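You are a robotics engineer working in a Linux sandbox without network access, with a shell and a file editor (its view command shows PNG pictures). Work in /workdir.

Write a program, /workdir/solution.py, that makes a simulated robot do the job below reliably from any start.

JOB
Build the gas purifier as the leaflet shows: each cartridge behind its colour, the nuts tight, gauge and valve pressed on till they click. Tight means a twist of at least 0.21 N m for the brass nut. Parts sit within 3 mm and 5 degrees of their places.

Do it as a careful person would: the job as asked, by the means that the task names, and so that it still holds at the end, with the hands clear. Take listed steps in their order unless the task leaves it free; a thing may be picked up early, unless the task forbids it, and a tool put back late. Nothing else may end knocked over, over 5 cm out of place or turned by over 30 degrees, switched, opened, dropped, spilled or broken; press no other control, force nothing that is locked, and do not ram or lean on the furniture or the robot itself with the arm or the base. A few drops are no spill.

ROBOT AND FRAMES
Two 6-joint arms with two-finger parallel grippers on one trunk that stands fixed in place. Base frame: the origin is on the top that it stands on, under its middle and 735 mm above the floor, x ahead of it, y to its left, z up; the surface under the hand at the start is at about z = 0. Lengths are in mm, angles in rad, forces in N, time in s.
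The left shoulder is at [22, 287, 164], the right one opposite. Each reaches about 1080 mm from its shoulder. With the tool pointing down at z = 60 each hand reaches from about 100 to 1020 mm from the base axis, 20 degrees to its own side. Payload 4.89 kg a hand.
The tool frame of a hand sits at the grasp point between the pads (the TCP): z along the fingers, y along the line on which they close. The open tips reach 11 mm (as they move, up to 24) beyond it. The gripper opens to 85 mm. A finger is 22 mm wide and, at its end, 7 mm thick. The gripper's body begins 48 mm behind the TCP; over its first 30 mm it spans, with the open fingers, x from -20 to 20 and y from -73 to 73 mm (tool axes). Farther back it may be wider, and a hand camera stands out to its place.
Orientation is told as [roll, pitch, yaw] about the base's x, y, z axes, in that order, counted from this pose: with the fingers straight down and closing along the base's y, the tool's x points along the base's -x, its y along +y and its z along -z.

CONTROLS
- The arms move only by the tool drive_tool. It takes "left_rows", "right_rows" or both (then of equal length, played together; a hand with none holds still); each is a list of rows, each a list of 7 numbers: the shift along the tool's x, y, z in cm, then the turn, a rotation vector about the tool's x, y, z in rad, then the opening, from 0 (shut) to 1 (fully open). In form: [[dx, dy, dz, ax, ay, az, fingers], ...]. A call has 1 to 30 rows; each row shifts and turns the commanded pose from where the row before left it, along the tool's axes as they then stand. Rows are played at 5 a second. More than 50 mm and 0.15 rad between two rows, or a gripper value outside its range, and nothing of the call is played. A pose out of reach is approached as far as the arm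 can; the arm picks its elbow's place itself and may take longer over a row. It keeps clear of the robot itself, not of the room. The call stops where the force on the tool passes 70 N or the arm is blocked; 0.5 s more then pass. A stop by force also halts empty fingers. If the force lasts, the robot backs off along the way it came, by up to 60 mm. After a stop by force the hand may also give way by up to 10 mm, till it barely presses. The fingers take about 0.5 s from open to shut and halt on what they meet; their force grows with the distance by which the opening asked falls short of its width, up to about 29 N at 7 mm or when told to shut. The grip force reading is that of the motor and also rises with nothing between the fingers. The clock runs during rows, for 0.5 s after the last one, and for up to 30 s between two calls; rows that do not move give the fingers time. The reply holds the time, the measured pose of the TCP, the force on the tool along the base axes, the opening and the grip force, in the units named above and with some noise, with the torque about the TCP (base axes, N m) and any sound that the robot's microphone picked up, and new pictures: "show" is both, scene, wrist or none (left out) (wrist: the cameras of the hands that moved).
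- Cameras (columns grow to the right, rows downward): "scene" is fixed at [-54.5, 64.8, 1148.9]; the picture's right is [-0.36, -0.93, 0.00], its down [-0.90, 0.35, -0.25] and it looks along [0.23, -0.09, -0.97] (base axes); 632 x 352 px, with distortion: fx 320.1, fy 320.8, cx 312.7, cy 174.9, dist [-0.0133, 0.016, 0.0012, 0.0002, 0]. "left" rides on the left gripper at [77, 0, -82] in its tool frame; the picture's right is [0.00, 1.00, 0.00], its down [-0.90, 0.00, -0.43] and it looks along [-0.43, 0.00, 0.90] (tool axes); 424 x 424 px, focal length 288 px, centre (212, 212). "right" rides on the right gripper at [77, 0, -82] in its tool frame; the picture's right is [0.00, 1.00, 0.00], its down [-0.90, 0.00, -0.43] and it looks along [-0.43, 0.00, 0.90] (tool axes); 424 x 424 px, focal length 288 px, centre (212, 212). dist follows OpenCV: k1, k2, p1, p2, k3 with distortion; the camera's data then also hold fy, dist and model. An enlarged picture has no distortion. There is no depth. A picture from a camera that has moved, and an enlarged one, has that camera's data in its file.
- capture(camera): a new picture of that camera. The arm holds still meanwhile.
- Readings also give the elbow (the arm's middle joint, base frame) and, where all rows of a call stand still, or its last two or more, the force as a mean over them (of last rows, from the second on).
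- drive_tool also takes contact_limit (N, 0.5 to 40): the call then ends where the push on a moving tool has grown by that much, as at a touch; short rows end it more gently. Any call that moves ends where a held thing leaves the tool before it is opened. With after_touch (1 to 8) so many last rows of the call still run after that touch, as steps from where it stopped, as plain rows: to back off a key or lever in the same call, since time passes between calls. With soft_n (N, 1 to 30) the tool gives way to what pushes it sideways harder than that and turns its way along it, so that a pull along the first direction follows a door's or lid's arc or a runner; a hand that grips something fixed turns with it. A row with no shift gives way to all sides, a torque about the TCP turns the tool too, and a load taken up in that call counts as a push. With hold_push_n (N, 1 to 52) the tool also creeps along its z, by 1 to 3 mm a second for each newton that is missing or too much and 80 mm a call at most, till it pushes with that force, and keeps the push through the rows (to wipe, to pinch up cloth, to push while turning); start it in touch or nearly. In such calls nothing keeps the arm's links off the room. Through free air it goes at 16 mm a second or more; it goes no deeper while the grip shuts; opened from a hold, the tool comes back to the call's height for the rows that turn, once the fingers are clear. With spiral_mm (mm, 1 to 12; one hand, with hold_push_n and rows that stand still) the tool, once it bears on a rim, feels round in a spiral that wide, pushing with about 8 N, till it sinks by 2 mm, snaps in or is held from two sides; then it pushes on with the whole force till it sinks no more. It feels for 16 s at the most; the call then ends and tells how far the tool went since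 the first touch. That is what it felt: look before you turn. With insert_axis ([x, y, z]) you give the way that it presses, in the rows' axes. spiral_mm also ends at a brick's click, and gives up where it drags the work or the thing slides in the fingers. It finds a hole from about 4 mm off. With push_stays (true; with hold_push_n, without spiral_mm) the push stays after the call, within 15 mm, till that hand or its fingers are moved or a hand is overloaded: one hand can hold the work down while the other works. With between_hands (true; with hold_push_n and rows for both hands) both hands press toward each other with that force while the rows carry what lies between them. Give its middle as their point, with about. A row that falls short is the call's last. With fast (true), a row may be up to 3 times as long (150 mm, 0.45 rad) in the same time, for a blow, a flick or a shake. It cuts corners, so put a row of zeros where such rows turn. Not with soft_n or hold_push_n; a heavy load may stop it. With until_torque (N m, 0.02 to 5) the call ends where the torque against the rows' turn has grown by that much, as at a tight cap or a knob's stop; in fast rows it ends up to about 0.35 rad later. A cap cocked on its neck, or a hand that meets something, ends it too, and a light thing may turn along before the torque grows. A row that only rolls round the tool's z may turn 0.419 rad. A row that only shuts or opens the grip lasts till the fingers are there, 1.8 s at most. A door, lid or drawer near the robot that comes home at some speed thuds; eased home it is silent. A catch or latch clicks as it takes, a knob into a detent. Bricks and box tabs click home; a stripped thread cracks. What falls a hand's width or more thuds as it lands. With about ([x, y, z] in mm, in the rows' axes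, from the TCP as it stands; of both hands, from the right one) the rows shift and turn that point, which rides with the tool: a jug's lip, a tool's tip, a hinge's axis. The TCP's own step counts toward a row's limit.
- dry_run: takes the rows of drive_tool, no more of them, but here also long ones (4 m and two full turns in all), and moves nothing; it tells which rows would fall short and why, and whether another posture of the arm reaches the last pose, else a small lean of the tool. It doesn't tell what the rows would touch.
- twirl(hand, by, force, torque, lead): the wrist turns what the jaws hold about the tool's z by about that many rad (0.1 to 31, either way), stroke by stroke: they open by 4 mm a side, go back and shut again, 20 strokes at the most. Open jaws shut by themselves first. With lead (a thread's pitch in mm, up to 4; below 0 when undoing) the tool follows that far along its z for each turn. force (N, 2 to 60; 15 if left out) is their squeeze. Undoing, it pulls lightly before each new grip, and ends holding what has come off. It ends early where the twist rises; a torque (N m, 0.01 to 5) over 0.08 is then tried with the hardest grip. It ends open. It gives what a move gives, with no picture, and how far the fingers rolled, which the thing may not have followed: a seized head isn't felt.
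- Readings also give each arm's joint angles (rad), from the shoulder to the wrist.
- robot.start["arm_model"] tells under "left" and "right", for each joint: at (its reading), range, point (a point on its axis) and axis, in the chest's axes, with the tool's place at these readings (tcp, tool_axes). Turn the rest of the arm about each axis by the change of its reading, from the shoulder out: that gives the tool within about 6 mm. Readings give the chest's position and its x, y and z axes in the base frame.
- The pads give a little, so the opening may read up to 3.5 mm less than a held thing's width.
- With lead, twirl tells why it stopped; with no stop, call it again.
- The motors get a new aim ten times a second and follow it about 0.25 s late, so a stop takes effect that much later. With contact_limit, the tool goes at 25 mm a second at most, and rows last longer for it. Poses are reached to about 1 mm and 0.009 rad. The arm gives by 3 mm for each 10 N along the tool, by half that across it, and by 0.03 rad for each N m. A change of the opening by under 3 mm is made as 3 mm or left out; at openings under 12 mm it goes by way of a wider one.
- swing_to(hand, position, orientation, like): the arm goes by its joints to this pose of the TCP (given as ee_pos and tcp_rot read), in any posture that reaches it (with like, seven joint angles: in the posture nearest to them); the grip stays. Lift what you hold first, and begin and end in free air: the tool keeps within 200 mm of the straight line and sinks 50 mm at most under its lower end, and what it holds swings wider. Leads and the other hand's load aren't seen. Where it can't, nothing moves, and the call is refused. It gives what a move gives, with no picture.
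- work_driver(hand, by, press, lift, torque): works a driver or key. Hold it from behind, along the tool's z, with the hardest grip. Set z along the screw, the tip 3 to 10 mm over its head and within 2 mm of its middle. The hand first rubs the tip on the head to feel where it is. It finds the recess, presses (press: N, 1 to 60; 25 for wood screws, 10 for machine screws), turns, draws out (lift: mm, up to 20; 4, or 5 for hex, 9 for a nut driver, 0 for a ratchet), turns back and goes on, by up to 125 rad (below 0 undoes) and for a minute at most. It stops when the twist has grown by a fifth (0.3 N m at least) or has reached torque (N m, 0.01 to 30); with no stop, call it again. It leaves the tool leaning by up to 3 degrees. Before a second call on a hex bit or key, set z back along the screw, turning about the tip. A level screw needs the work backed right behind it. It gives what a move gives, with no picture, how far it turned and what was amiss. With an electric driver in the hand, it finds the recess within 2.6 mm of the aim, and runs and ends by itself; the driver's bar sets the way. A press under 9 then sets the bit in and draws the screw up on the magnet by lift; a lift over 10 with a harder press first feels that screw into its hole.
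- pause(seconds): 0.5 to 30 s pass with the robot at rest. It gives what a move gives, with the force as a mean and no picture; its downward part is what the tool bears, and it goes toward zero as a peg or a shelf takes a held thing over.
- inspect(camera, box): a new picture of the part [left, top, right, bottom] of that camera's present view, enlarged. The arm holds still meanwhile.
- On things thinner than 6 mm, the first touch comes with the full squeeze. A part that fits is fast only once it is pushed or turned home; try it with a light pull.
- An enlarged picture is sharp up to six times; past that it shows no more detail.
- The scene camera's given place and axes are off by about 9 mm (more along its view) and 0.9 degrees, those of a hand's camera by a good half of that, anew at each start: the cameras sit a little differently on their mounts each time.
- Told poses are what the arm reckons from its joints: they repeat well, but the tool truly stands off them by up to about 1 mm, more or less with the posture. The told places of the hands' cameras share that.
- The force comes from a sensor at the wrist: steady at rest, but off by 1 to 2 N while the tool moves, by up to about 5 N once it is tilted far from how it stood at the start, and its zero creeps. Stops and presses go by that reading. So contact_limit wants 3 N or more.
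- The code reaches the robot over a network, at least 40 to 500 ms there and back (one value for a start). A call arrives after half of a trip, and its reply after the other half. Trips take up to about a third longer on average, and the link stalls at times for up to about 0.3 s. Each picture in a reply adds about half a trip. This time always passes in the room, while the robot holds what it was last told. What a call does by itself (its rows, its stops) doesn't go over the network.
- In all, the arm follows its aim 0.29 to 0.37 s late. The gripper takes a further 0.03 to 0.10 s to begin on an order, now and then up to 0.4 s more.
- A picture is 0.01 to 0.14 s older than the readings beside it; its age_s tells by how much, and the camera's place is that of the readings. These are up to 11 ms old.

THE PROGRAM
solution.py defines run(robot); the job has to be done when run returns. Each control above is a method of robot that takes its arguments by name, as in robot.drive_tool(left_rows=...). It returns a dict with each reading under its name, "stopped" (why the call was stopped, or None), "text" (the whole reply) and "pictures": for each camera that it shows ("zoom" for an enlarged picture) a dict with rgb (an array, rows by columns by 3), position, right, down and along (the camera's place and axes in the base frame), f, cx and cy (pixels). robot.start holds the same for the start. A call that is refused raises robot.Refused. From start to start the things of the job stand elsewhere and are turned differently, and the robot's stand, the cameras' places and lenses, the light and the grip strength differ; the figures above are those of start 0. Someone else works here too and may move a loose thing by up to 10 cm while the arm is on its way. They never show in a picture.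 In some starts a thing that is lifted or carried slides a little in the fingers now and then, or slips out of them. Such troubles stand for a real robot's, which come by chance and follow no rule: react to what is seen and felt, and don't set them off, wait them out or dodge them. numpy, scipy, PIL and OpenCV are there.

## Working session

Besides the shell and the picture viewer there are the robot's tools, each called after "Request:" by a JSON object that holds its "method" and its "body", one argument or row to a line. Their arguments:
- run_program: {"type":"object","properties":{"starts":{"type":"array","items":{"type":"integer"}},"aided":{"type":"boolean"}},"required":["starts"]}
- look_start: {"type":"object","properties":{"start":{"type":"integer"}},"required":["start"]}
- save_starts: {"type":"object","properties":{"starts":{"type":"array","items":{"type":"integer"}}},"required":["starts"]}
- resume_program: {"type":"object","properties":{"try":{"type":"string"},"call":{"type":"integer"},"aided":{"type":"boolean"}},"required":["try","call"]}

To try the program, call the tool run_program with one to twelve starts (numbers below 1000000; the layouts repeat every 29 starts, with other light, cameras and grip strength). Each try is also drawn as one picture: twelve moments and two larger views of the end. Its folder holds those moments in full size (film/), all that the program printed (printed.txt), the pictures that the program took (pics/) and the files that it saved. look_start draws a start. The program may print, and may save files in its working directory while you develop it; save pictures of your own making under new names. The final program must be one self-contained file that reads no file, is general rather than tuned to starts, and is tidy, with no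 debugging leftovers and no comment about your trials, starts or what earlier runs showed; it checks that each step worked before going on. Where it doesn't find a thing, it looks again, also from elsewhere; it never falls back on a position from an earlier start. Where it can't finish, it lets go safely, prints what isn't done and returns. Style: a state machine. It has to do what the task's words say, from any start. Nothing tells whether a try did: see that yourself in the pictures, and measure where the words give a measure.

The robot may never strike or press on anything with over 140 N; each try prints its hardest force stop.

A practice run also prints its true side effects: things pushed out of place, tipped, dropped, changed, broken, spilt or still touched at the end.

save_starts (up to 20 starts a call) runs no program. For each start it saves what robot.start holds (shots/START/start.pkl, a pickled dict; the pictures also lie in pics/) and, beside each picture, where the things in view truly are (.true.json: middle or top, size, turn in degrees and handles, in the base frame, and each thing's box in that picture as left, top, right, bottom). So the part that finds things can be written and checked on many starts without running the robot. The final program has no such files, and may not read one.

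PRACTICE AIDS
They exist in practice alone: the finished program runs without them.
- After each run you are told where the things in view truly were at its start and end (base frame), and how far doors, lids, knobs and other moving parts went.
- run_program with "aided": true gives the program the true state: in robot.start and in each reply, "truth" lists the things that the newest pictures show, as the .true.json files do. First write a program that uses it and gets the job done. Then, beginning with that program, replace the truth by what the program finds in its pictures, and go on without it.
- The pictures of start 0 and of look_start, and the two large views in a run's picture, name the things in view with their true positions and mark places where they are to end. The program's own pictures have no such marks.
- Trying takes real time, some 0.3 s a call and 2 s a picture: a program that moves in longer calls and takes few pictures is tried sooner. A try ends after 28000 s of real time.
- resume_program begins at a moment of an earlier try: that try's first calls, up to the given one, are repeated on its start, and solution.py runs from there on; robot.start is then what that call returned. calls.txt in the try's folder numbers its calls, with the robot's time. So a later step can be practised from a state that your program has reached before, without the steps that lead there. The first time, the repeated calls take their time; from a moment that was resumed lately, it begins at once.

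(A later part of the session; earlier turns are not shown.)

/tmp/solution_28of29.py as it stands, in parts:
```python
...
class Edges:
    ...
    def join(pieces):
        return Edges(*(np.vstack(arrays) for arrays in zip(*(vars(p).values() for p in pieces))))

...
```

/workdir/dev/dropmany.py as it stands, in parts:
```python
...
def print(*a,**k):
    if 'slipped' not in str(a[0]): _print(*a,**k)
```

View /tmp/m443.png

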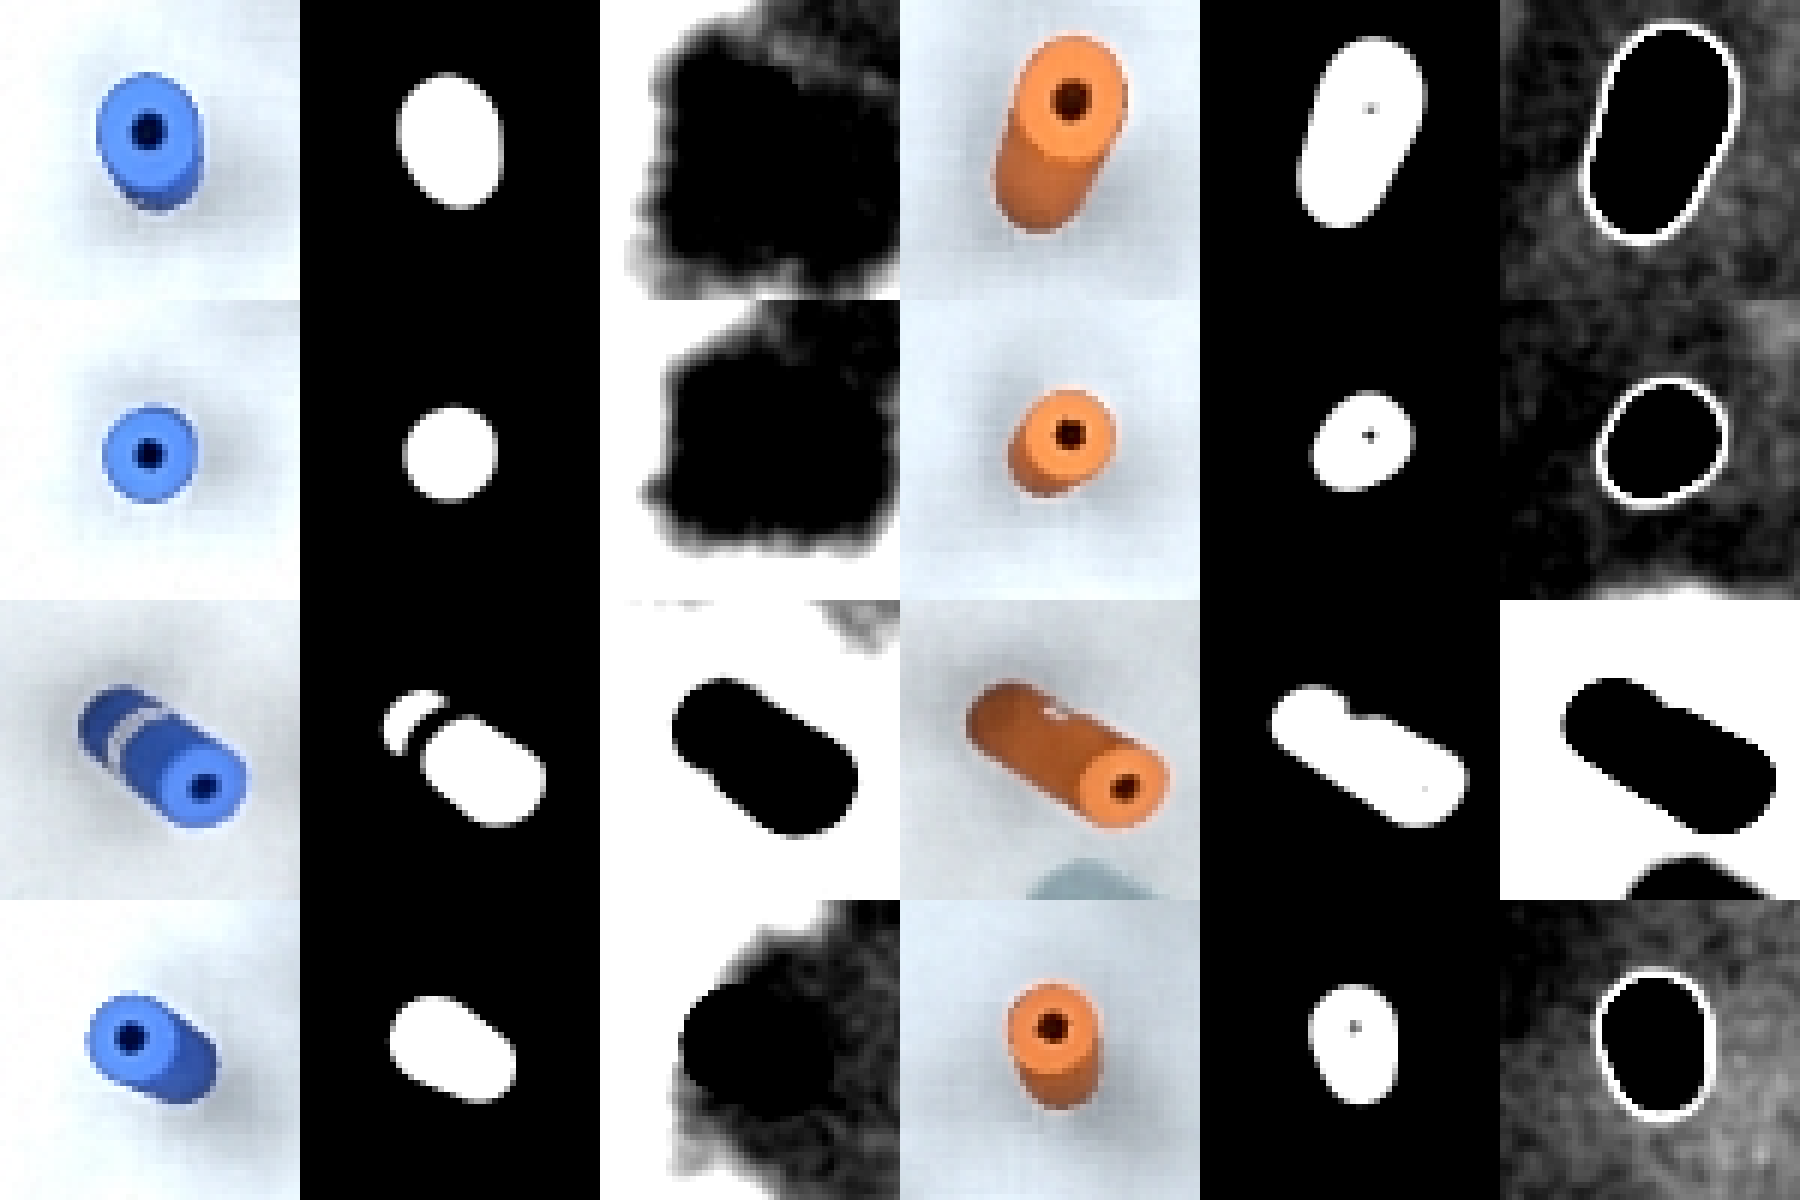

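```bash
cd /workdir && ls runs | awk -F_ '{print $1}' | sort | uniq -c | tail -12; cat > /tmp/tint.py <<'E'
import glob,cv2,numpy as np,os,json,pickle,sys
from multiprocessing import Pool
def hand_of(f):
    n=os.path.basename(f)[4:-4]
    return n
def one(run):
    out=[]
    for f in sorted(glob.glob(run+'/pics/*.png')):
        h=hand_of(f)
        if h not in('left','right'): continue
        rgb=cv2.imread(f)[...,::-1].astype(np.float32)+2
        small=cv2.resize(rgb,None,fx=.25,fy=.25,interpolation=cv2.INTER_AREA)
        light=small.mean(2);b=light>=np.percentile(light,70)
        w=np.median(small[b],0)
        out.append((h,os.path.basename(f),(small.max(2)>254).mean(),w))
    return run,out
runs=[r for r in sorted(glob.glob('runs/0[45]*')) if int(r.split('start')[1])>=400]
with Pool(8) as p: R=p.map(one,runs)
pickle.dump(R,open('/tmp/tint.pkl','wb'))
for run,out in R:
    s=run[5:]
    for h in('left','right'):
        o=[x for x in out if x[0]==h]
        if not o: continue
        cl=np.array([x[2] for x in o]);W=np.array([x[3] for x in o]);T=W/W.mean(1,keepdims=True)
        ok=cl<0.05
        t=np.median(T[ok],0) if ok.any() else T[cl.argmin()]*np.nan
        s+=f" | {h[0]} n{len(o):3d} clip med {np.median(cl):.2f} max {cl.max():.2f} tint {t.round(3)}"
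    print(s)
E
nproc; python3 /tmp/tint.py
```

```text
      8 039
      1 040
     10 041
     10 042
     10 043
     10 044
      9 045
     10 046
      1 047
      3 048
     10 049
      9 050
2
044_start400 | l n 23 clip med 0.00 max 0.00 tint [0.984 0.995 1.021] | r n 18 clip med 0.00 max 0.00 tint [1.013 0.992 0.996]
044_start401 | l n  9 clip med 0.00 max 0.00 tint [1.013 0.986 1.001] | r n 29 clip med 0.00 max 0.01 tint [0.951 0.993 1.056]
044_start402 | l n  9 clip med 0.00 max 0.00 tint [1.024 1.    0.975] | r n 30 clip med 0.00 max 0.11 tint [1.015 1.004 0.981]
044_start403 | l n  9 clip med 0.00 max 0.00 tint [1.032 0.99  0.978] | r n 28 clip med 0.00 max 0.01 tint [0.988 1.005 1.008]
044_start404 | l n  9 clip med 0.00 max 0.00 tint [0.999 1.    1.002] | r n 30 clip med 0.00 max 0.00 tint [0.927 1.016 1.057]
044_start405 | l n  8 clip med 0.00 max 0.06 tint [0.992 1.002 1.007] | r n 27 clip med 0.00 max 0.09 tint [1.004 1.006 0.99 ]
044_start406 | l n  8 clip med 0.00 max 0.00 tint [0.999 1.003 0.998] | r n 30 clip med 0.00 max 0.00 tint [0.973 1.005 1.022]
044_start407 | l n  9 clip med 0.00 max 0.00 tint [1.005 1.001 0.994] | r n 34 clip med 0.00 max 0.01 tint [1.001 0.998 1.001]
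044_start408 | l n  9 clip med 0.00 max 0.00 tint [0.997 1.012 0.991] | r n 32 clip med 0.00 max 0.00 tint [0.994 1.002 1.003]
044_start409 | l n  9 clip med 0.00 max 0.18 tint [1.039 1.014 0.948] | r n 27 clip med 0.00 max 0.00 tint [1.008 1.009 0.983]
045_start410 | l n  9 clip med 0.00 max 0.00 tint [1.013 0.99  0.997] | r n 31 clip med 0.00 max 0.18 tint [0.949 1.006 1.045]
045_start411 | l n  8 clip med 0.00 max 0.00 tint [0.927 1.011 1.063] | r n 29 clip med 0.00 max 0.02 tint [0.965 1.006 1.029]
045_start412 | l n  8 clip med 0.00 max 0.00 tint [0.983 1.004 1.013] | r n 30 clip med 0.00 max 0.00 tint [1.002 0.998 1.   ]
045_start413 | l n  9 clip med 0.00 max 0.10 tint [1.013 0.996 0.99 ] | r n 36 clip med 0.22 max 0.55 tint [1.005 0.996 0.999]
045_start414 | l n  9 clip med 0.00 max 0.12 tint [1.071 1.005 0.925] | r n 27 clip med 0.00 max 0.00 tint [0.987 1.003 1.011]
045_start415 | l n  9 clip med 0.00 max 0.00 tint [0.982 1.002 1.015] | r n 29 clip med 0.00 max 0.01 tint [1.04  0.995 0.965]
045_start416 | l n  9 clip med 0.00 max 0.00 tint [1.032 0.998 0.97 ] | r n 28 clip med 0.00 max 0.04 tint [1.027 0.994 0.979]
045_start417 | l n  8 clip med 0.00 max 0.00 tint [0.993 1.007 0.999] | r n 27 clip med 0.00 max 0.00 tint [0.984 1.005 1.01 ]
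045_start418 | l n  9 clip med 0.00 max 0.00 tint [1.001 1.022 0.978] | r n 28 clip med 0.00 max 0.00 tint [1.004 1.008 0.988]
046_start419 | l n 14 clip med 0.00 max 0.01 tint [1.026 0.994 0.979] | r n 43 clip med 0.00 max 0.00 tint [1.008 0.996 0.996]
046_start420 | l n  8 clip med 0.09 max 0.28 tint [0.968 1.018 1.014] | r n 29 clip med 0.00 max 0.16 tint [1.034 1.001 0.966]
046_start421 | l n  9 clip med 0.00 max 0.00 tint [1.052 0.999 0.949] | r n 32 clip med 0.00 max 0.05 tint [1.025 1.001 0.975]
046_start422 | l n  9 clip med 0.00 max 0.00 tint [0.965 1.005 1.029] | r n 27 clip med 0.00 max 0.00 tint [0.97  1.004 1.026]
046_start423 | l n  8 clip med 0.00 max 0.00 tint [1.002 1.023 0.976] | r n 27 clip med 0.00 max 0.00 tint [0.966 1.021 1.013]
046_start424 | l n  9 clip med 0.12 max 0.33 tint [0.979 0.986 1.035] | r n 32 clip med 0.00 max 0.07 tint [0.979 0.995 1.026]
046_start425 | l n  9 clip med 0.00 max 0.00 tint [0.992 0.999 1.009] | r n 28 clip med 0.00 max 0.22 tint [0.922 1.002 1.076]
046_start426 | l n  8 clip med 0.00 max 0.00 tint [1.007 1.021 0.971] | r n 28 clip med 0.00 max 0.01 tint [1.056 1.005 0.939]
046_start427 | l n  8 clip med 0.00 max 0.02 tint [0.983 0.995 1.022] | r n 29 clip med 0.00 max 0.00 tint [0.963 0.995 1.042]
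046_start428 | l n  9 clip med 0.00 max 0.02 tint [0.99  1.001 1.009] | r n 30 clip med 0.00 max 0.16 tint [1.003 1.002 0.995]
047_start419 | l n  9 clip med 0.00 max 0.01 tint [1.027 0.995 0.979] | r n 28 clip med 0.00 max 0.00 tint [1.007 0.995 0.998]
048_start402 | l n 21 clip med 0.00 max 0.05 tint [1.021 1.    0.978] | r n 73 clip med 0.00 max 0.10 tint [1.015 1.004 0.981]
048_start419 | l n 19 clip med 0.00 max 0.01 tint [1.028 0.994 0.978] | r n 76 clip med 0.00 max 0.00 tint [1.007 0.995 0.997]
048_start427 | l n 17 clip med 0.00 max 0.02 tint [0.984 0.995 1.021] | r n 68 clip med 0.00 max 0.02 tint [0.963 0.995 1.042]
049_start430 | l n  9 clip med 0.04 max 0.06 tint [1.039 1.004 0.957] | r n 31 clip med 0.10 max 0.30 tint [1.017 1.011 0.972]
049_start431 | l n  9 clip med 0.00 max 0.00 tint [0.967 1.013 1.019] | r n 28 clip med 0.00 max 0.05 tint [0.95  1.016 1.034]
049_start432 | l n  9 clip med 0.00 max 0.00 tint [0.984 0.994 1.022] | r n 28 clip med 0.00 max 0.00 tint [0.988 0.99  1.021]
049_start433 | l n  9 clip med 0.00 max 0.05 tint [0.973 1.004 1.024] | r n 32 clip med 0.00 max 0.05 tint [0.941 1.014 1.046]
049_start434 | l n  8 clip med 0.00 max 0.00 tint [1.008 1.006 0.987] | r n 27 clip med 0.00 max 0.04 tint [1.025 1.002 0.973]
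049_start435 | l n  8 clip med 0.00 max 0.01 tint [1.    0.997 1.003] | r n 30 clip med 0.00 max 0.21 tint [1.02  0.992 0.987]
049_start436 | l n  9 clip med 0.01 max 0.03 tint [1.012 1.003 0.985] | r n 28 clip med 0.00 max 0.00 tint [1.011 1.001 0.988]
049_start437 | l n  9 clip med 0.00 max 0.01 tint [0.991 1.006 1.003] | r n 29 clip med 0.00 max 0.19 tint [0.99  1.002 1.009]
049_start438 | l n  9 clip med 0.00 max 0.00 tint [1.    1.001 1.   ] | r n 27 clip med 0.06 max 0.23 tint [0.989 1.005 1.007]
049_start439 | l n  9 clip med 0.00 max 0.00 tint [0.996 1.009 0.995] | r n 29 clip med 0.00 max 0.06 tint [1.026 1.008 0.965]
050_start440 | l n  8 clip med 0.00 max 0.01 tint [1.044 0.998 0.958] | r n 36 clip med 0.00 max 0.00 tint [1.018 0.993 0.989]
050_start441 | l n  8 clip med 0.00 max 0.00 tint [1.009 0.997 0.994] | r n 26 clip med 0.00 max 0.00 tint [0.975 1.005 1.02 ]
050_start442 | l n  9 clip med 0.01 max 0.10 tint [0.956 1.006 1.038] | r n 29 clip med 0.00 max 0.08 tint [0.995 1.006 0.999]
050_start443 | l n 17 clip med 0.39 max 0.51 tint [nan nan nan] | r n 99 clip med 0.00 max 0.19 tint [0.973 1.004 1.023]
050_start444 | l n  9 clip med 0.00 max 0.00 tint [0.967 0.997 1.035] | r n 29 clip med 0.00 max 0.02 tint [0.945 0.998 1.057]
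050_start445 | l n  9 clip med 0.00 max 0.00 tint [0.981 1.007 1.012] | r n 30 clip med 0.00 max 0.00 tint [0.99  1.003 1.007]
050_start446 | l n  8 clip med 0.00 max 0.25 tint [1.002 1.001 0.998] | r n 43 clip med 0.00 max 0.12 tint [1.003 1.003 0.993]
050_start447 | l n  9 clip med 0.00 max 0.00 tint [0.96 1.   1.04] | r n 28 clip med 0.00 max 0.00 tint [0.979 1.018 1.004]
050_start448 | l n  9 clip med 0.00 max 0.00 tint [0.986 0.996 1.018] | r n 31 clip med 0.12 max 0.44 tint [0.939 1.009 1.052]
```

```bash
cd /workdir && grep -n "tones()\|\.rgb\|\.colour(" src/*.py; sed -n 150,290p src/c_view.py; cat src/d2_boards.py
```

```text
src/c_view.py:19:        self.rgb = np.asarray(picture["rgb"], np.uint8)
src/c_view.py:20:        self.size = np.array(self.rgb.shape[1::-1])
src/c_view.py:69:        mask = np.zeros(self.rgb.shape[:2], np.uint8)
src/c_view.py:95:            rgb = self.rgb.astype(np.float32) + 2
src/c_view.py:115:            self.cache[name] = np.uint8(255 * COLOURS[name](*np.moveaxis(self.tones(), -1, 0)))
src/c_view.py:244:    profile = np.mean([view.sample(view.tones(), lines + k * along[:, None]) for k in (-1.0, 0.0, 1.0)], 0)
src/d1_manifold.py:49:        ((view.colour("brass") > 75) & view.open).astype(np.uint8))
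src/d1_manifold.py:158:                    red, _, blue = view.sample(view.tones(), pixels)[0].T
src/d2_boards.py:7:        grey = cv2.cvtColor(np.clip(view.tones() * 220, 0, 255).astype(np.uint8), cv2.COLOR_RGB2GRAY)
src/d4_finding.py:33:        agreeing[int(colour == "table")] += dot(weights, view.sample(view.colour(colour), pixels))
src/d4_finding.py:50:        found = seen * view.sample(view.colour(colour), pixels)
src/f_cell.py:117:            bare, seen = bare + usable * view.sample(view.colour("table"), pixels), seen + usable

# ---------------------------------------------------------------- fitting edges

@dataclass
class Edges:
    """Points on a thing's visible edges, each with its tangent, outward way and colour step."""
    points: np.ndarray
    tangents: np.ndarray
    outward: np.ndarray
    inside: np.ndarray

    @staticmethod
    def of(points, tangents, outward, inside):
        return Edges(*(np.broadcast_to(np.asarray(a, float), points.shape)
                       for a in (points, tangents, outward, inside)))

    @staticmethod
    def join(pieces):
        return Edges(*(np.vstack(arrays) for arrays in zip(*(vars(p).values() for p in pieces))))

    def where(self, keep):
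        return Edges(*(a[keep] for a in vars(self).values()))


def line_edges(start, end, outward, inside, spacing=4.0):
    count = max(int(np.linalg.norm(end - start) / spacing), 2)
    return Edges.of(start + (np.arange(count)[:, None] + 0.5) / count * (end - start), unit(end - start),
                    outward, inside)


def ring_edges(centre, axis, radius, inside, count=48):
    first, second = across(axis)
    angle = np.arange(count)[:, None] * 2 * np.pi / count
    outward = np.cos(angle) * first + np.sin(angle) * second
    return Edges.of(centre + radius * outward, np.cross(axis, outward), outward, inside)


def facing(edges, eye):
    """How squarely the wall at each edge point faces the eye; below zero it is turned away."""
    return dot(edges.outward, unit(eye - edges.points))


def flank_edges(foot, axis, length, radius, eye, inside, spacing=3.0):
    """The two lines along which a cylinder's wall turns away from the eye."""
    toward = eye - foot - ((eye - foot) @ axis) * axis
    share = radius / max(np.linalg.norm(toward), radius)
    toward, lines = unit(toward), []
    for side in (-1, 1):
        outward = share * toward + side * np.sqrt(1 - share ** 2) * np.cross(axis, toward)
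        start = foot + radius * outward
        lines.append(line_edges(start, start + length * axis, outward, inside, spacing))
    return Edges.join(lines).where(np.full(2 * len(lines[0].points), share < 0.7))


def hidden_by(edges, eye, foot, axis, length, radius):
    """Which edge points a cylinder hides from the eye."""
    sight = eye - edges.points
    start, speed = (edges.points - foot) @ axis, sight @ axis
    speed = np.where(np.abs(speed) < 1e-6, 1e-6, speed)
    first, last = np.clip(np.sort([-start / speed, (length - start) / speed], 0), 0, 1)
    offset, drift = edges.points - foot - start[:, None] * axis, sight - speed[:, None] * axis
    nearest = np.clip(-dot(offset, drift) / np.maximum(dot(drift, drift), 1e-9), first, last)
    return (last > first) & (np.linalg.norm(offset + nearest[:, None] * drift, axis=1) < radius)


@dataclass
class Sighting:
    """Where the edge points of a thing (in its own frame) were found in a view."""
    view: View
    edges: Edges
    pixels: np.ndarray
    normals: np.ndarray
    weights: np.ndarray
    looked_for: int

    def misfit(self, place, axes, error=None):
        return dot(self.view.project(place + self.edges.points @ axes.T, error) - self.pixels, self.normals)


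def sight_edges(view, edges, place, axes, reach, usable=None):
    """Looks `reach` pixels to both sides of each edge point for the step in colour."""
    points = place + edges.points @ axes.T
    pixels = view.project(points)
    along = unit(view.project(points + 0.2 * edges.tangents @ axes.T) - pixels)
    normals = along[:, ::-1] * [1, -1]
    normals *= np.sign(dot(normals, view.project(points + 0.2 * edges.outward @ axes.T) - pixels) + 1e-12)[:, None]
    offsets = np.arange(-reach - 1, reach + 1.01, 0.5)
    lines = pixels[:, None] + offsets[:, None] * normals[:, None]
    seen = np.zeros(len(points), bool)
    if len(points):
        seen = (view.sample(view.open if usable is None else usable, lines) > 0.99).all(1)
    if not seen.any():
        return Sighting(view, edges.where(seen), np.zeros((0, 2)), np.zeros((0, 2)), np.zeros(0), 0)
    lines, along, inside = lines[seen], along[seen], edges.inside[seen]
    profile = np.mean([view.sample(view.tones(), lines + k * along[:, None]) for k in (-1.0, 0.0, 1.0)], 0)
    fall = profile[:, :-2] - profile[:, 2:]
    strength = np.where(inside.any(1)[:, None], dot(fall, inside[:, None]), np.linalg.norm(fall, axis=2) / 1.7)
    offsets = offsets[1:-1]
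    peaks = (strength[:, 1:-1] >= strength[:, :-2]) & (strength[:, 1:-1] > strength[:, 2:])
    rating = np.where(peaks, strength[:, 1:-1], -1) * np.exp(-0.5 * (offsets[1:-1] / reach) ** 2)
    best, rows = rating.argmax(1) + 1, np.arange(len(rating))
    before, peak, after = (strength[rows, best + k] for k in (-1, 0, 1))
    found = offsets[best] + 0.25 * (before - after) / np.minimum(before - 2 * peak + after, -1e-9)
    good = (rating.max(1) > 0) & (peak > 0.008)
    return Sighting(view, edges.where(seen).where(good), (pixels[seen] + found[:, None] * normals[seen])[good],
                    normals[seen][good], np.sqrt(step_up(peak[good], 0.0, 0.06)), int(seen.sum()))


def robust_fit(misfit, start, prior, tolerance):
    """Minimises pixel misfits, with outliers played down, and the `prior` terms in full."""
    values = np.array(start, float)
    for _ in range(6):
        base = misfit(values)
        slopes = np.stack([(misfit(values + 1e-4 * e) - base) / 1e-4 for e in np.eye(len(values))], 1)
        weight = 1 / (1 + (base / tolerance) ** 2)
        pull = prior(values)
        pull_slopes = np.stack([(prior(values + 1e-4 * e) - pull) / 1e-4 for e in np.eye(len(values))], 1)
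        values -= np.linalg.lstsq(np.vstack([slopes * weight[:, None], pull_slopes]),
                                  np.concatenate([base * weight, pull]), rcond=None)[0]
    return values


def fit_pose(masked_views, edges_for, pose_of, start, spread, reaches):
    """Fits a thing's pose to its edges; gives the parameters and the share of edges that agree."""
    values, agreeing, looked_for = np.array(start, float), 0.0, 0
    for reach in reaches:
        place, axes = pose_of(values)
        sightings = [sight_edges(view, edges_for((view.place - place) @ axes), place, axes, reach, usable)
                     for view, usable in masked_views]
        looked_for = sum(s.looked_for for s in sightings)
        if sum(len(s.pixels) for s in sightings) < 8:
            return values, 0.0

        def misfit(v):
            pose = pose_of(v)
            return np.concatenate([s.misfit(*pose) * s.weights for s in sightings])

        values = robust_fit(misfit, values, lambda v: (v - start) / spread, max(0.6, reach / 3))
        agreeing = sum((s.weights * (np.abs(s.misfit(*pose_of(values))) < 0.45 * reach)).sum() for s in sightings)
    return values, agreeing / max(looked_for, 1)


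# ---------------------------------------------------------------- leaflets

def features(view):
    if "features" not in view.cache:
        grey = cv2.cvtColor(np.clip(view.tones() * 220, 0, 255).astype(np.uint8), cv2.COLOR_RGB2GRAY)
        keys, descriptors = cv2.SIFT_create(contrastThreshold=0.015, sigma=1.2).detectAndCompute(
            grey, view.open.astype(np.uint8))
        rays = unit(view.rays(np.array([key.pt for key in keys]).reshape(-1, 2) - 0.25))
        view.cache["features"] = rays.astype(np.float32), descriptors
    return view.cache["features"]


def raised_points(views):
    """Points well above the table, triangulated from the features that two views share."""
    points = [np.zeros((0, 3))]
    for k, first in enumerate(views):
        for second in views[:k]:
            base = (second.place - first.place).astype(np.float32)
            (rays_a, marks_a), (rays_b, marks_b) = features(first), features(second)
            if np.linalg.norm(base) < 60 or min(len(rays_a), len(rays_b)) < 2:
                continue
            cosine = rays_a @ rays_b.T
            sine2 = np.maximum(1 - cosine ** 2, 1e-6)
            depth_a = ((rays_a @ base)[:, None] - cosine * (rays_b @ base)) / sine2
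            z = float(first.place[2]) + depth_a * rays_a[:, 2:]
            off_plane = np.abs(unit(np.cross(base, rays_a)).astype(np.float32) @ rays_b.T)
            possible = (off_plane < 0.03) & (sine2 > 0.01) & (depth_a > 80) & (z > -30) & (z < 330)
            unlike = np.sqrt(np.maximum(dot(marks_a, marks_a)[:, None] - 2 * marks_a @ marks_b.T
                                        + dot(marks_b, marks_b), 0))
            unlike = np.where(possible, unlike, 420.0)
            best, next_best = np.partition(unlike, 1, axis=1)[:, :2].T
            match = unlike.argmin(1)
            good = (best < 0.75 * next_best) & (unlike.argmin(0)[match] == np.arange(len(match)))
            points.append(first.place + depth_a[good, match[good]][:, None] * rays_a[good])
    points = np.vstack(points)
    return points[(points[:, 2] > 15) & (np.hypot(points[:, 0], points[:, 1]) < 1400)]


BOARD_WIDTH, BOARD_TOP, BOARD_SLOPE, BOARD_DEPTH = 420.0, 265.0, 0.51, 193.0


@dataclass(eq=False)
class Board:
    """A standing leaflet: `place` is the middle of its front edge, and it leans back along `yaw`."""
    place: np.ndarray
    yaw: float
    half_width: float

    def distance(self, p):
        x, y, z = np.moveaxis((p - self.place) @ yawed(self.yaw), -1, 0)
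        back_slope = (BOARD_DEPTH - BOARD_SLOPE * BOARD_TOP) / BOARD_TOP
        section = np.max([(BOARD_SLOPE * z - x) / np.hypot(1, BOARD_SLOPE), z - BOARD_TOP,
                          (x - BOARD_DEPTH + back_slope * z) / np.hypot(1, back_slope)], 0)
        return corner_distance(section, np.abs(y) - self.half_width)

    def corners(self):
        section = [(0.0, 0.0), (BOARD_SLOPE * BOARD_TOP, BOARD_TOP), (BOARD_DEPTH, 0.0)]
        local = [[x, side * self.half_width, z] for x, z in section for side in (-1, 1)]
        return self.place + np.array(local) @ yawed(self.yaw).T

    def balls(self):
        """Its card and its base plate."""
        front, top, back = self.corners().reshape(3, 2, 3)
        lines = [*np.linspace(front, top, 9), *np.linspace(front, back, 6)[1:]]
        return np.vstack([balls_along(*line, 18.0, 13) for line in lines])

    def pinch(self, aside, slant, way):
        """A pose of the tool that pinches the card's top edge, `aside` of its middle and slanted along it."""
        frame = yawed(self.yaw)
        down = -unit(frame @ [BOARD_SLOPE, 0.0, 1.0])
        y, z = way * np.cross(down, frame[:, 1]), np.cos(slant) * down + np.sin(slant) * frame[:, 1]
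        edge = self.place + frame @ [BOARD_SLOPE * BOARD_TOP, aside, BOARD_TOP]
        return edge + 8 * down, np.column_stack([np.cross(y, z), y, z])


def shows_sheet(board, points):
    """Whether many points lie on the board's face, all over it, and stand out from the scatter round it."""
    x, y, z = ((points - board.place) @ yawed(board.yaw)).T
    off, within = np.abs(x - BOARD_SLOPE * z), (np.abs(y) < board.half_width) & (z < BOARD_TOP + 15)
    patches = np.unique(np.column_stack([y, z])[within & (off < 12)] // 40, axis=0, return_counts=True)[1]
    on, near, scattered = np.histogram(off[within & (z > 130)], [0, 6, 12, 48])[0]
    return on + near >= 30 and (patches > 1).sum() >= 12 and on > 0.8 * scattered


def find_boards(points, known):
    """The leaning sheets in a cloud of points, apart from the known things."""
    boards = []
    for thing in known:
        points = points[thing.distance(points) > 20]
    while len(points) > 30 and len(boards) < 3:
        most, best = 0, None
        for yaw in np.radians(np.arange(0, 360, 2)):
            x, y, z = (points @ yawed(yaw)).T
            counts, xs, ys = np.histogram2d(x - BOARD_SLOPE * z, y, (500, 150), [[-1500, 1500]] * 2,
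                                            weights=np.minimum(z / 100, 1))
            counts = ndimage.uniform_filter(counts, (3, 21), mode="constant") * 63
            i, j = np.unravel_index(counts.argmax(), counts.shape)
            if counts[i, j] > most:
                most, best = counts[i, j], (yaw, xs[i] + 3, ys[j] + 10)
        if most < 25:
            break
        yaw, front, middle = best
        for _ in range(4):
            x, y, z = (points @ yawed(yaw)).T
            on = (np.abs(x - BOARD_SLOPE * z - front) < 12) & (np.abs(y - middle) < 235) & (z < BOARD_TOP + 15)
            slope = np.polyfit(y[on], (x - BOARD_SLOPE * z)[on], 1)[0]
            yaw -= slope
            x, y, z = (points[on] @ yawed(yaw)).T
            front, (low, high) = np.median(x - BOARD_SLOPE * z), np.percentile(y, [0.7, 99.3])
            middle = (low + high) / 2
        unseen = max(0.0, BOARD_WIDTH - 35 - (high - low)) / 2
        board = Board(yawed(yaw) @ [front, middle, 0.0], yaw, BOARD_WIDTH / 2 + 4 + unseen)
        spine = board.place + np.linspace([95.0, -190.0, 50.0], [95.0, 190.0, 50.0], 12) @ yawed(yaw).T
        if not shows_sheet(board, points) or any(thing.distance(spine).min() < 0 for thing in known + boards):
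            break
        boards.append(board)
        points = points[(board.distance(points) > 40) & ~on]
    return boards
```

```bash
cd /workdir && cat src/d1_manifold.py; ls dev
```

```text
# ---------------------------------------------------------------- the manifold

# Its own frame: the origin is on the table under the middle rod, x toward its back, y toward the gauge.
BLOCK_FRONT, BLOCK_BACK, BLOCK_SIDE, BLOCK_TOP = -88.0, 40.0, 124.0, 30.0
ROD_RADIUS, ROD_TOP = 4.0, 155.0
RODS = ((0.0, 80.0), (0.0, 0.0), (0.0, -80.0))
BOSS_RADIUS, BOSS_TOP = 18.0, 42.0
PORT_AHEAD, PORT_SIDE, PORT_RADIUS, PORT_TOP = -64.0, 40.0, 4.5, 51.0
GAUGE_PORT, RELIEF_PORT = (PORT_AHEAD, PORT_SIDE), (PORT_AHEAD, -PORT_SIDE)
HEX_RADIUS, HEX_TOP = 10.2, 38.4
LABEL_COLOURS = ("blue", "orange", "black")


def manifold_edges(eye):
    corners = np.array([[BLOCK_FRONT, -BLOCK_SIDE, BLOCK_TOP], [BLOCK_BACK, -BLOCK_SIDE, BLOCK_TOP],
                        [BLOCK_BACK, BLOCK_SIDE, BLOCK_TOP], [BLOCK_FRONT, BLOCK_SIDE, BLOCK_TOP]])
    pieces = []
    for start, end in zip(corners, np.roll(corners, -1, 0)):
        edge = line_edges(start, end, unit(np.cross(end - start, UP)), LIGHTER)
        pieces += [edge.where(facing(edge, eye) > 0.1),
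                   line_edges(start, end, edge.outward[0], ANY_STEP).where(facing(edge, eye) < -0.02)]
    for _, y in RODS:
        for z, inside in ((BOSS_TOP, LIGHTER), (BLOCK_TOP, -LIGHTER)):
            ring = ring_edges(np.array([0.0, y, z]), UP, BOSS_RADIUS, inside)
            pieces.append(ring.where(facing(ring, eye) > 0.15))
        pieces.append(flank_edges(np.array([0.0, y, BOSS_TOP + 5]), UP, ROD_TOP - BOSS_TOP - 20, ROD_RADIUS,
                                  eye, -LIGHTER))
    for y in (-PORT_SIDE, PORT_SIDE):
        corners = [np.array([PORT_AHEAD, y, 0.0]) + HEX_RADIUS * heading(k * np.pi / 3) for k in range(7)]
        for start, end in zip(corners, corners[1:]):
            outward = unit(np.cross(end - start, UP))
            z = BLOCK_TOP if outward @ (eye - start) > 0 else HEX_TOP
            edge = line_edges(start + z * UP, end + z * UP, outward, YELLOWER, 2.5)
            pieces.append(edge.where(~hidden_by(edge, eye, np.array([PORT_AHEAD, y, HEX_TOP]), UP,
                                                PORT_TOP - HEX_TOP + 1, PORT_RADIUS + 1)))
    return Edges.join(pieces)


def level_pose(values):
    """The pose of an upright thing from x, y, yaw and, if given, its height over the table."""
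    return np.array([values[0], values[1], values[3] if len(values) > 3 else 0.0]), yawed(values[2])


def spot_manifold(view):
    """The manifold's x, y and yaw from its pair of brass ports, and how well its edges agree."""
    _, _, stats, centres = cv2.connectedComponentsWithStats(
        ((view.colour("brass") > 75) & view.open).astype(np.uint8))
    spots = view.on_level(centres[1:], HEX_TOP + 2)
    ports = [spot for spot, area in zip(spots, stats[1:, cv2.CC_STAT_AREA])
             if 100 < area * view.pixel_size(spot) ** 2 < 900]
    best, best_share = None, 0.0
    for gauge_port in ports:
        for valve_port in ports:
            if abs(flat_distance(gauge_port, valve_port) - 2 * PORT_SIDE) < 8:
                side = gauge_port - valve_port
                yaw = np.arctan2(-side[0], side[1])
                start = np.array([*((gauge_port + valve_port) / 2 - PORT_AHEAD * heading(yaw))[:2], yaw])
                values, share = fit_pose([(view, view.open)], manifold_edges, level_pose, start,
                                         np.array([5.0, 5.0, 0.05]), (5, 3, 2))
                shown = view.sample(view.open, view.project(
                    level_pose(values)[0] + manifold_edges(1e3 * UP).points @ yawed(values[2]).T)[None]).mean()
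                if share * min(1.0, shown / 0.7) > best_share:
                    best, best_share = values, share * min(1.0, shown / 0.7)
    return best, best_share


class Manifold:
    """Where the manifold stands, for each hand as that hand reckons."""

    def __init__(self, values):
        self.by_hand = {hand: np.append(values[:3], 0.0) for hand in HANDS}
        self.views = []
        self.stand_at(values)

    def stand_at(self, values):
        """Sets up its solids: the block, the lugs and hose nipples on its ends, the rods, ports and their collars."""
        self.values = np.array(values[:3], float)
        self.block = [self.box([BLOCK_FRONT, -BLOCK_SIDE, 0], [BLOCK_BACK, BLOCK_SIDE, BLOCK_TOP]),
                      self.box([-38, -BLOCK_SIDE - 22, 0], [32, BLOCK_SIDE + 22, 24])]
        self.pins, self.collars = {}, {}
        for spot in (*RODS, GAUGE_PORT, RELIEF_PORT):
            place, rod = self.point([*spot, 0]), spot in RODS
            self.pins[spot] = Post(place, ROD_RADIUS, ROD_TOP) if rod else Post(place, PORT_RADIUS, PORT_TOP)
            self.collars[spot] = Post(place, BOSS_RADIUS, BOSS_TOP) if rod else Post(place, HEX_RADIUS, HEX_TOP)
        self.fittings = [*self.pins.values(), *self.collars.values()]
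        self.solids = self.block + self.fittings

    @property
    def yaw(self):
        return self.values[2]

    def point(self, local, hand=None):
        place, axes = level_pose(self.values if hand is None else self.by_hand[hand])
        return place + np.asarray(local, float) @ axes.T

    def box(self, low, high):
        low, high = np.array(low, float), np.array(high, float)
        return Box(self.point((low + high) / 2), yawed(self.yaw), (high - low) / 2)

    def envelope(self):
        return self.box([BLOCK_FRONT, -BLOCK_SIDE, 0], [BLOCK_BACK, BLOCK_SIDE, ROD_TOP])

    def add_view(self, view):
        """Keeps a view for the calibration if the manifold shows well in it."""
        values, share = spot_manifold(view)
        if share < 0.5 or flat_distance(values, self.values) > 40:
            values, share = fit_pose([(view, view.open)], manifold_edges, level_pose, self.by_hand[view.arm.name],
                                     np.array([8.0, 8.0, 0.02, 4.0]), (12, 8, 5, 3, 2))
        if share >= 0.5:
            self.views.append((view, values))

    def calibrate(self, arms):
        """Solves for the manifold's pose and for how both cameras sit on their mounts."""
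        spread = np.array([1e3, 1e3, 10.0] + [4.0, 4.0, 4.0, 0.007, 0.007, 0.007, 0.8, 0.8, 0.002, 0.6] * 2)
        start = np.concatenate([self.values, np.zeros(20)])
        values, poses = start, [pose for _, pose in self.views]

        def of_hand(v, hand):
            own = v[3 + 10 * HANDS.index(hand):][:10]
            return own[:6], np.append(v[:3], 0.0) + own[6:]

        for reach in (4, 3, 2):
            sightings = []
            for (view, _), pose in zip(self.views, poses):
                place, axes = level_pose(pose)
                sightings.append(sight_edges(view, manifold_edges((view.place - place) @ axes), place, axes, reach))

            def misfit(v):
                parts = []
                for s in sightings:
                    error, pose = of_hand(v, s.view.arm.name)
                    parts.append(s.misfit(*level_pose(pose), error) * s.weights)
                return np.concatenate(parts)

            values = robust_fit(misfit, values, lambda v: 1.5 * (v - start) / spread, 30.0 if reach == 4 else 1.5)
            values = robust_fit(misfit, values, lambda v: 1.5 * (v - start) / spread, 1.0)
            for hand in HANDS:
                arms[hand].mount_error, self.by_hand[hand] = of_hand(values, hand)
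            for view, _ in self.views:
                view.refresh()
            poses = [self.by_hand[view.arm.name] for view, _ in self.views]
        self.stand_at(values)
        self.views = [(view, pose) for (view, _), pose in zip(self.views, poses)]

    def read_labels(self, in_front):
        """The colour on the front of the block before each rod, or None while that is in doubt."""
        total, weight = np.zeros((2, len(RODS), len(LABEL_COLOURS)))
        for view, _ in self.views:
            for k, (_, side) in enumerate(RODS):
                points = self.point([[BLOCK_FRONT, side + y, z] for y in range(-32, 33, 4) for z in (10, 15, 20)],
                                    view.arm.name)
                squareness = unit(points[0] - view.place) @ heading(self.yaw)
                if squareness > 0.2:
                    pixels = view.project(points)[None]
                    shown = squareness * view.sample(view.without(in_front), pixels)[0]
                    red, _, blue = view.sample(view.tones(), pixels)[0].T
                    tint = (red - blue) / (red + blue + 0.1)
                    total[k] += [shown @ step_up(-tint, 0.08, 0.2), shown @ step_up(tint, 0.08, 0.2),
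                                 shown @ step_up(np.abs(tint), 0.2, 0.08)]
                    weight[k] += shown.sum()
        shares = total / (weight + 5)
        ranked = sorted(permutations(range(3)), key=lambda order: -shares[range(3), order].sum())
        if shares[range(3), ranked[0]].sum() - shares[range(3), ranked[1]].sum() < 0.4:
            return None
        return [LABEL_COLOURS[k] for k in ranked[0]]
an.py
b_drop.py
b_nut.py
b_nut2.py
cell0.py
cell1.py
crop.py
data.py
drop.py
dropblk.py
dropmany.py
drops.sh
e1.py
e10.py
e11.py
e12.py
e2.py
e3.py
e4.py
e5.py
e6.py
e7.py
e8.py
e9.py
full.py
lay.py
leaf.py
lint.py
m1.py
man.pkl
mix.py
mont.py
off.py
p1.py
p2.py
p3.py
phantom.py
rec.py
replay.py
rl.py
s1.py
sh.py
slips.py
sub.py
t_214.py
t_216.py
t_23.py
t_419.py
t_419b.py
t_419c.py
t_any.py
t_blk.py
t_blk2.py
t_brd.py
t_brd2.py
t_clouds.py
t_clouds2.py
t_clouds3.py
t_det.py
t_dry.py
t_fit.py
t_flip.py
t_geo.py
t_held.py
t_held2.py
t_kin.py
t_lab.py
t_leaf.py
t_leaf2.py
t_leaf3.py
t_leaf4.py
t_leaf5.py
t_leaf6.py
t_leaf7.py
t_leaf8.py
t_leaf9.py
t_man.py
t_p2.py
t_p3.py
t_plan.py
t_pr.py
t_pr2.py
t_re.py
t_relay.py
t_rest.py
t_rt.py
t_srv.py
t_tip.py
t_v18.py
why.py
why2.py
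whym2.py
whymove.py
whyplan.py
xlib.py
```

```bash
cd /workdir && cat > /tmp/tint2.py <<'E'
import glob,cv2,numpy as np,os,json,pickle,sys
from scipy import ndimage
rng=np.random.default_rng(0)
runs=[r for r in sorted(glob.glob('runs/0[45]*')) if int(r.split('start')[1])>=400]
def sm(rgb): return cv2.resize(rgb.astype(np.float32)+2,None,fx=.25,fy=.25,interpolation=cv2.INTER_AREA)
def n(w): return w/w.mean()
def old(s):
    l=s.mean(2);return n(np.median(s[l>=np.percentile(l,72)],0))
def A(s):
    l=s.mean(2);ok=s.max(2)<252
    return n(np.median(s[ok&(l>=np.percentile(l[ok],72))],0))
def A2(s):
    l=s.max(2);ok=l<252
    return n(np.median(s[ok&(l>=np.percentile(l[ok],85))],0))
def B(s,q=65,th=0.06):
    l=s.max(2);k=np.ones((3,3),np.uint8);hi=cv2.dilate(l,k);ok=(l<252)&(cv2.erode(l,k)>(1-th)*hi)
    return n(np.median(s[ok&(l>=np.percentile(l[ok],q))],0))
def C(s,q=85,th=0.1): return B(s,q,th)
def D(s): return B(s,90,0.15)
def E_(s,q=80,th=0.1):
    l=s.max(2);k=np.ones((3,3),np.uint8);hi=cv2.dilate(l,k);ok=(l<252)&(cv2.erode(l,k)>(1-th)*hi)
    t=s[ok&(l>=np.percentile(l[ok],q))];return n(np.median(t/t.mean(1,keepdims=True),0))
def F(s): return E_(s,92,0.1)
est=dict(old=old,A=A,A2=A2,B=B,C=C,D=D,E=E_,F=F)
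res={}
for r in runs[::2]:
    fs=sorted(glob.glob(r+'/pics/*.png'))
    for f in fs[3::4]:
        if 'scene' in f: continue
        rgb=cv2.imread(f)[...,::-1].astype(np.float32);s0=sm(rgb)
        if (s0.max(2)>252).mean()>0.02: continue
        t0=old(s0);w=np.median(s0[s0.mean(2)>=np.percentile(s0.mean(2),72)],0)
        for top in (230,260,285,310):
            c=rng.choice([-1,1])*0.06;cast=np.array([1-c,1,1+c])
            g=top/w*cast;s=sm(np.clip(rgb*g,0,255))
            for k,e in est.items():
                try: err=np.abs(e(s)-cast).max()
                except Exception: err=0.2
                res.setdefault((top,'zoom' in f,k),[]).append(err)
for top in (230,260,285,310):
  for z in (False,True):
    print(top,z,len(res[top,z,'old']),' | '.join(f"{k} {np.median(res[top,z,k]):.3f} {np.percentile(res[top,z,k],90):.3f} {(np.array(res[top,z,k])>0.025).mean():.2f}" for k in est))
E
python3 /tmp/tint2.py
```

```text
230 False 257 old 0.001 0.001 0.00 | A 0.001 0.003 0.00 | A2 0.001 0.004 0.00 | B 0.001 0.006 0.00 | C 0.001 0.006 0.00 | D 0.001 0.006 0.00 | E 0.001 0.007 0.00 | F 0.001 0.007 0.00
230 True 588 old 0.001 0.002 0.00 | A 0.002 0.011 0.04 | A2 0.001 0.009 0.03 | B 0.002 0.010 0.04 | C 0.002 0.009 0.02 | D 0.002 0.009 0.02 | E 0.002 0.011 0.03 | F 0.002 0.011 0.02
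260 False 257 old 0.043 0.043 1.00 | A 0.005 0.015 0.03 | A2 0.004 0.010 0.03 | B 0.004 0.023 0.10 | C 0.003 0.010 0.03 | D 0.003 0.008 0.02 | E 0.003 0.009 0.04 | F 0.002 0.008 0.02
260 True 588 old 0.042 0.043 1.00 | A 0.009 0.055 0.23 | A2 0.008 0.044 0.19 | B 0.010 0.083 0.26 | C 0.006 0.039 0.15 | D 0.006 0.027 0.12 | E 0.006 0.037 0.17 | F 0.006 0.027 0.12
285 False 257 old 0.060 0.060 1.00 | A 0.010 0.026 0.13 | A2 0.008 0.027 0.13 | B 0.010 0.035 0.33 | C 0.006 0.029 0.16 | D 0.005 0.025 0.10 | E 0.006 0.032 0.23 | F 0.004 0.029 0.13
285 True 588 old 0.060 0.060 1.00 | A 0.017 0.083 0.36 | A2 0.016 0.081 0.36 | B 0.020 0.530 0.43 | C 0.015 0.435 0.35 | D 0.014 0.095 0.31 | E 0.013 0.553 0.32 | F 0.012 0.084 0.31
310 False 257 old 0.060 0.060 1.00 | A 0.017 0.034 0.35 | A2 0.016 0.039 0.30 | B 0.029 0.059 0.60 | C 0.017 0.041 0.40 | D 0.013 0.040 0.35 | E 0.018 0.041 0.45 | F 0.013 0.040 0.39
310 True 588 old 0.060 0.060 1.00 | A 0.022 0.114 0.46 | A2 0.027 0.477 0.53 | B 0.032 0.582 0.57 | C 0.026 0.582 0.52 | D 0.025 0.519 0.50 | E 0.026 0.596 0.51 | F 0.024 0.555 0.49
```

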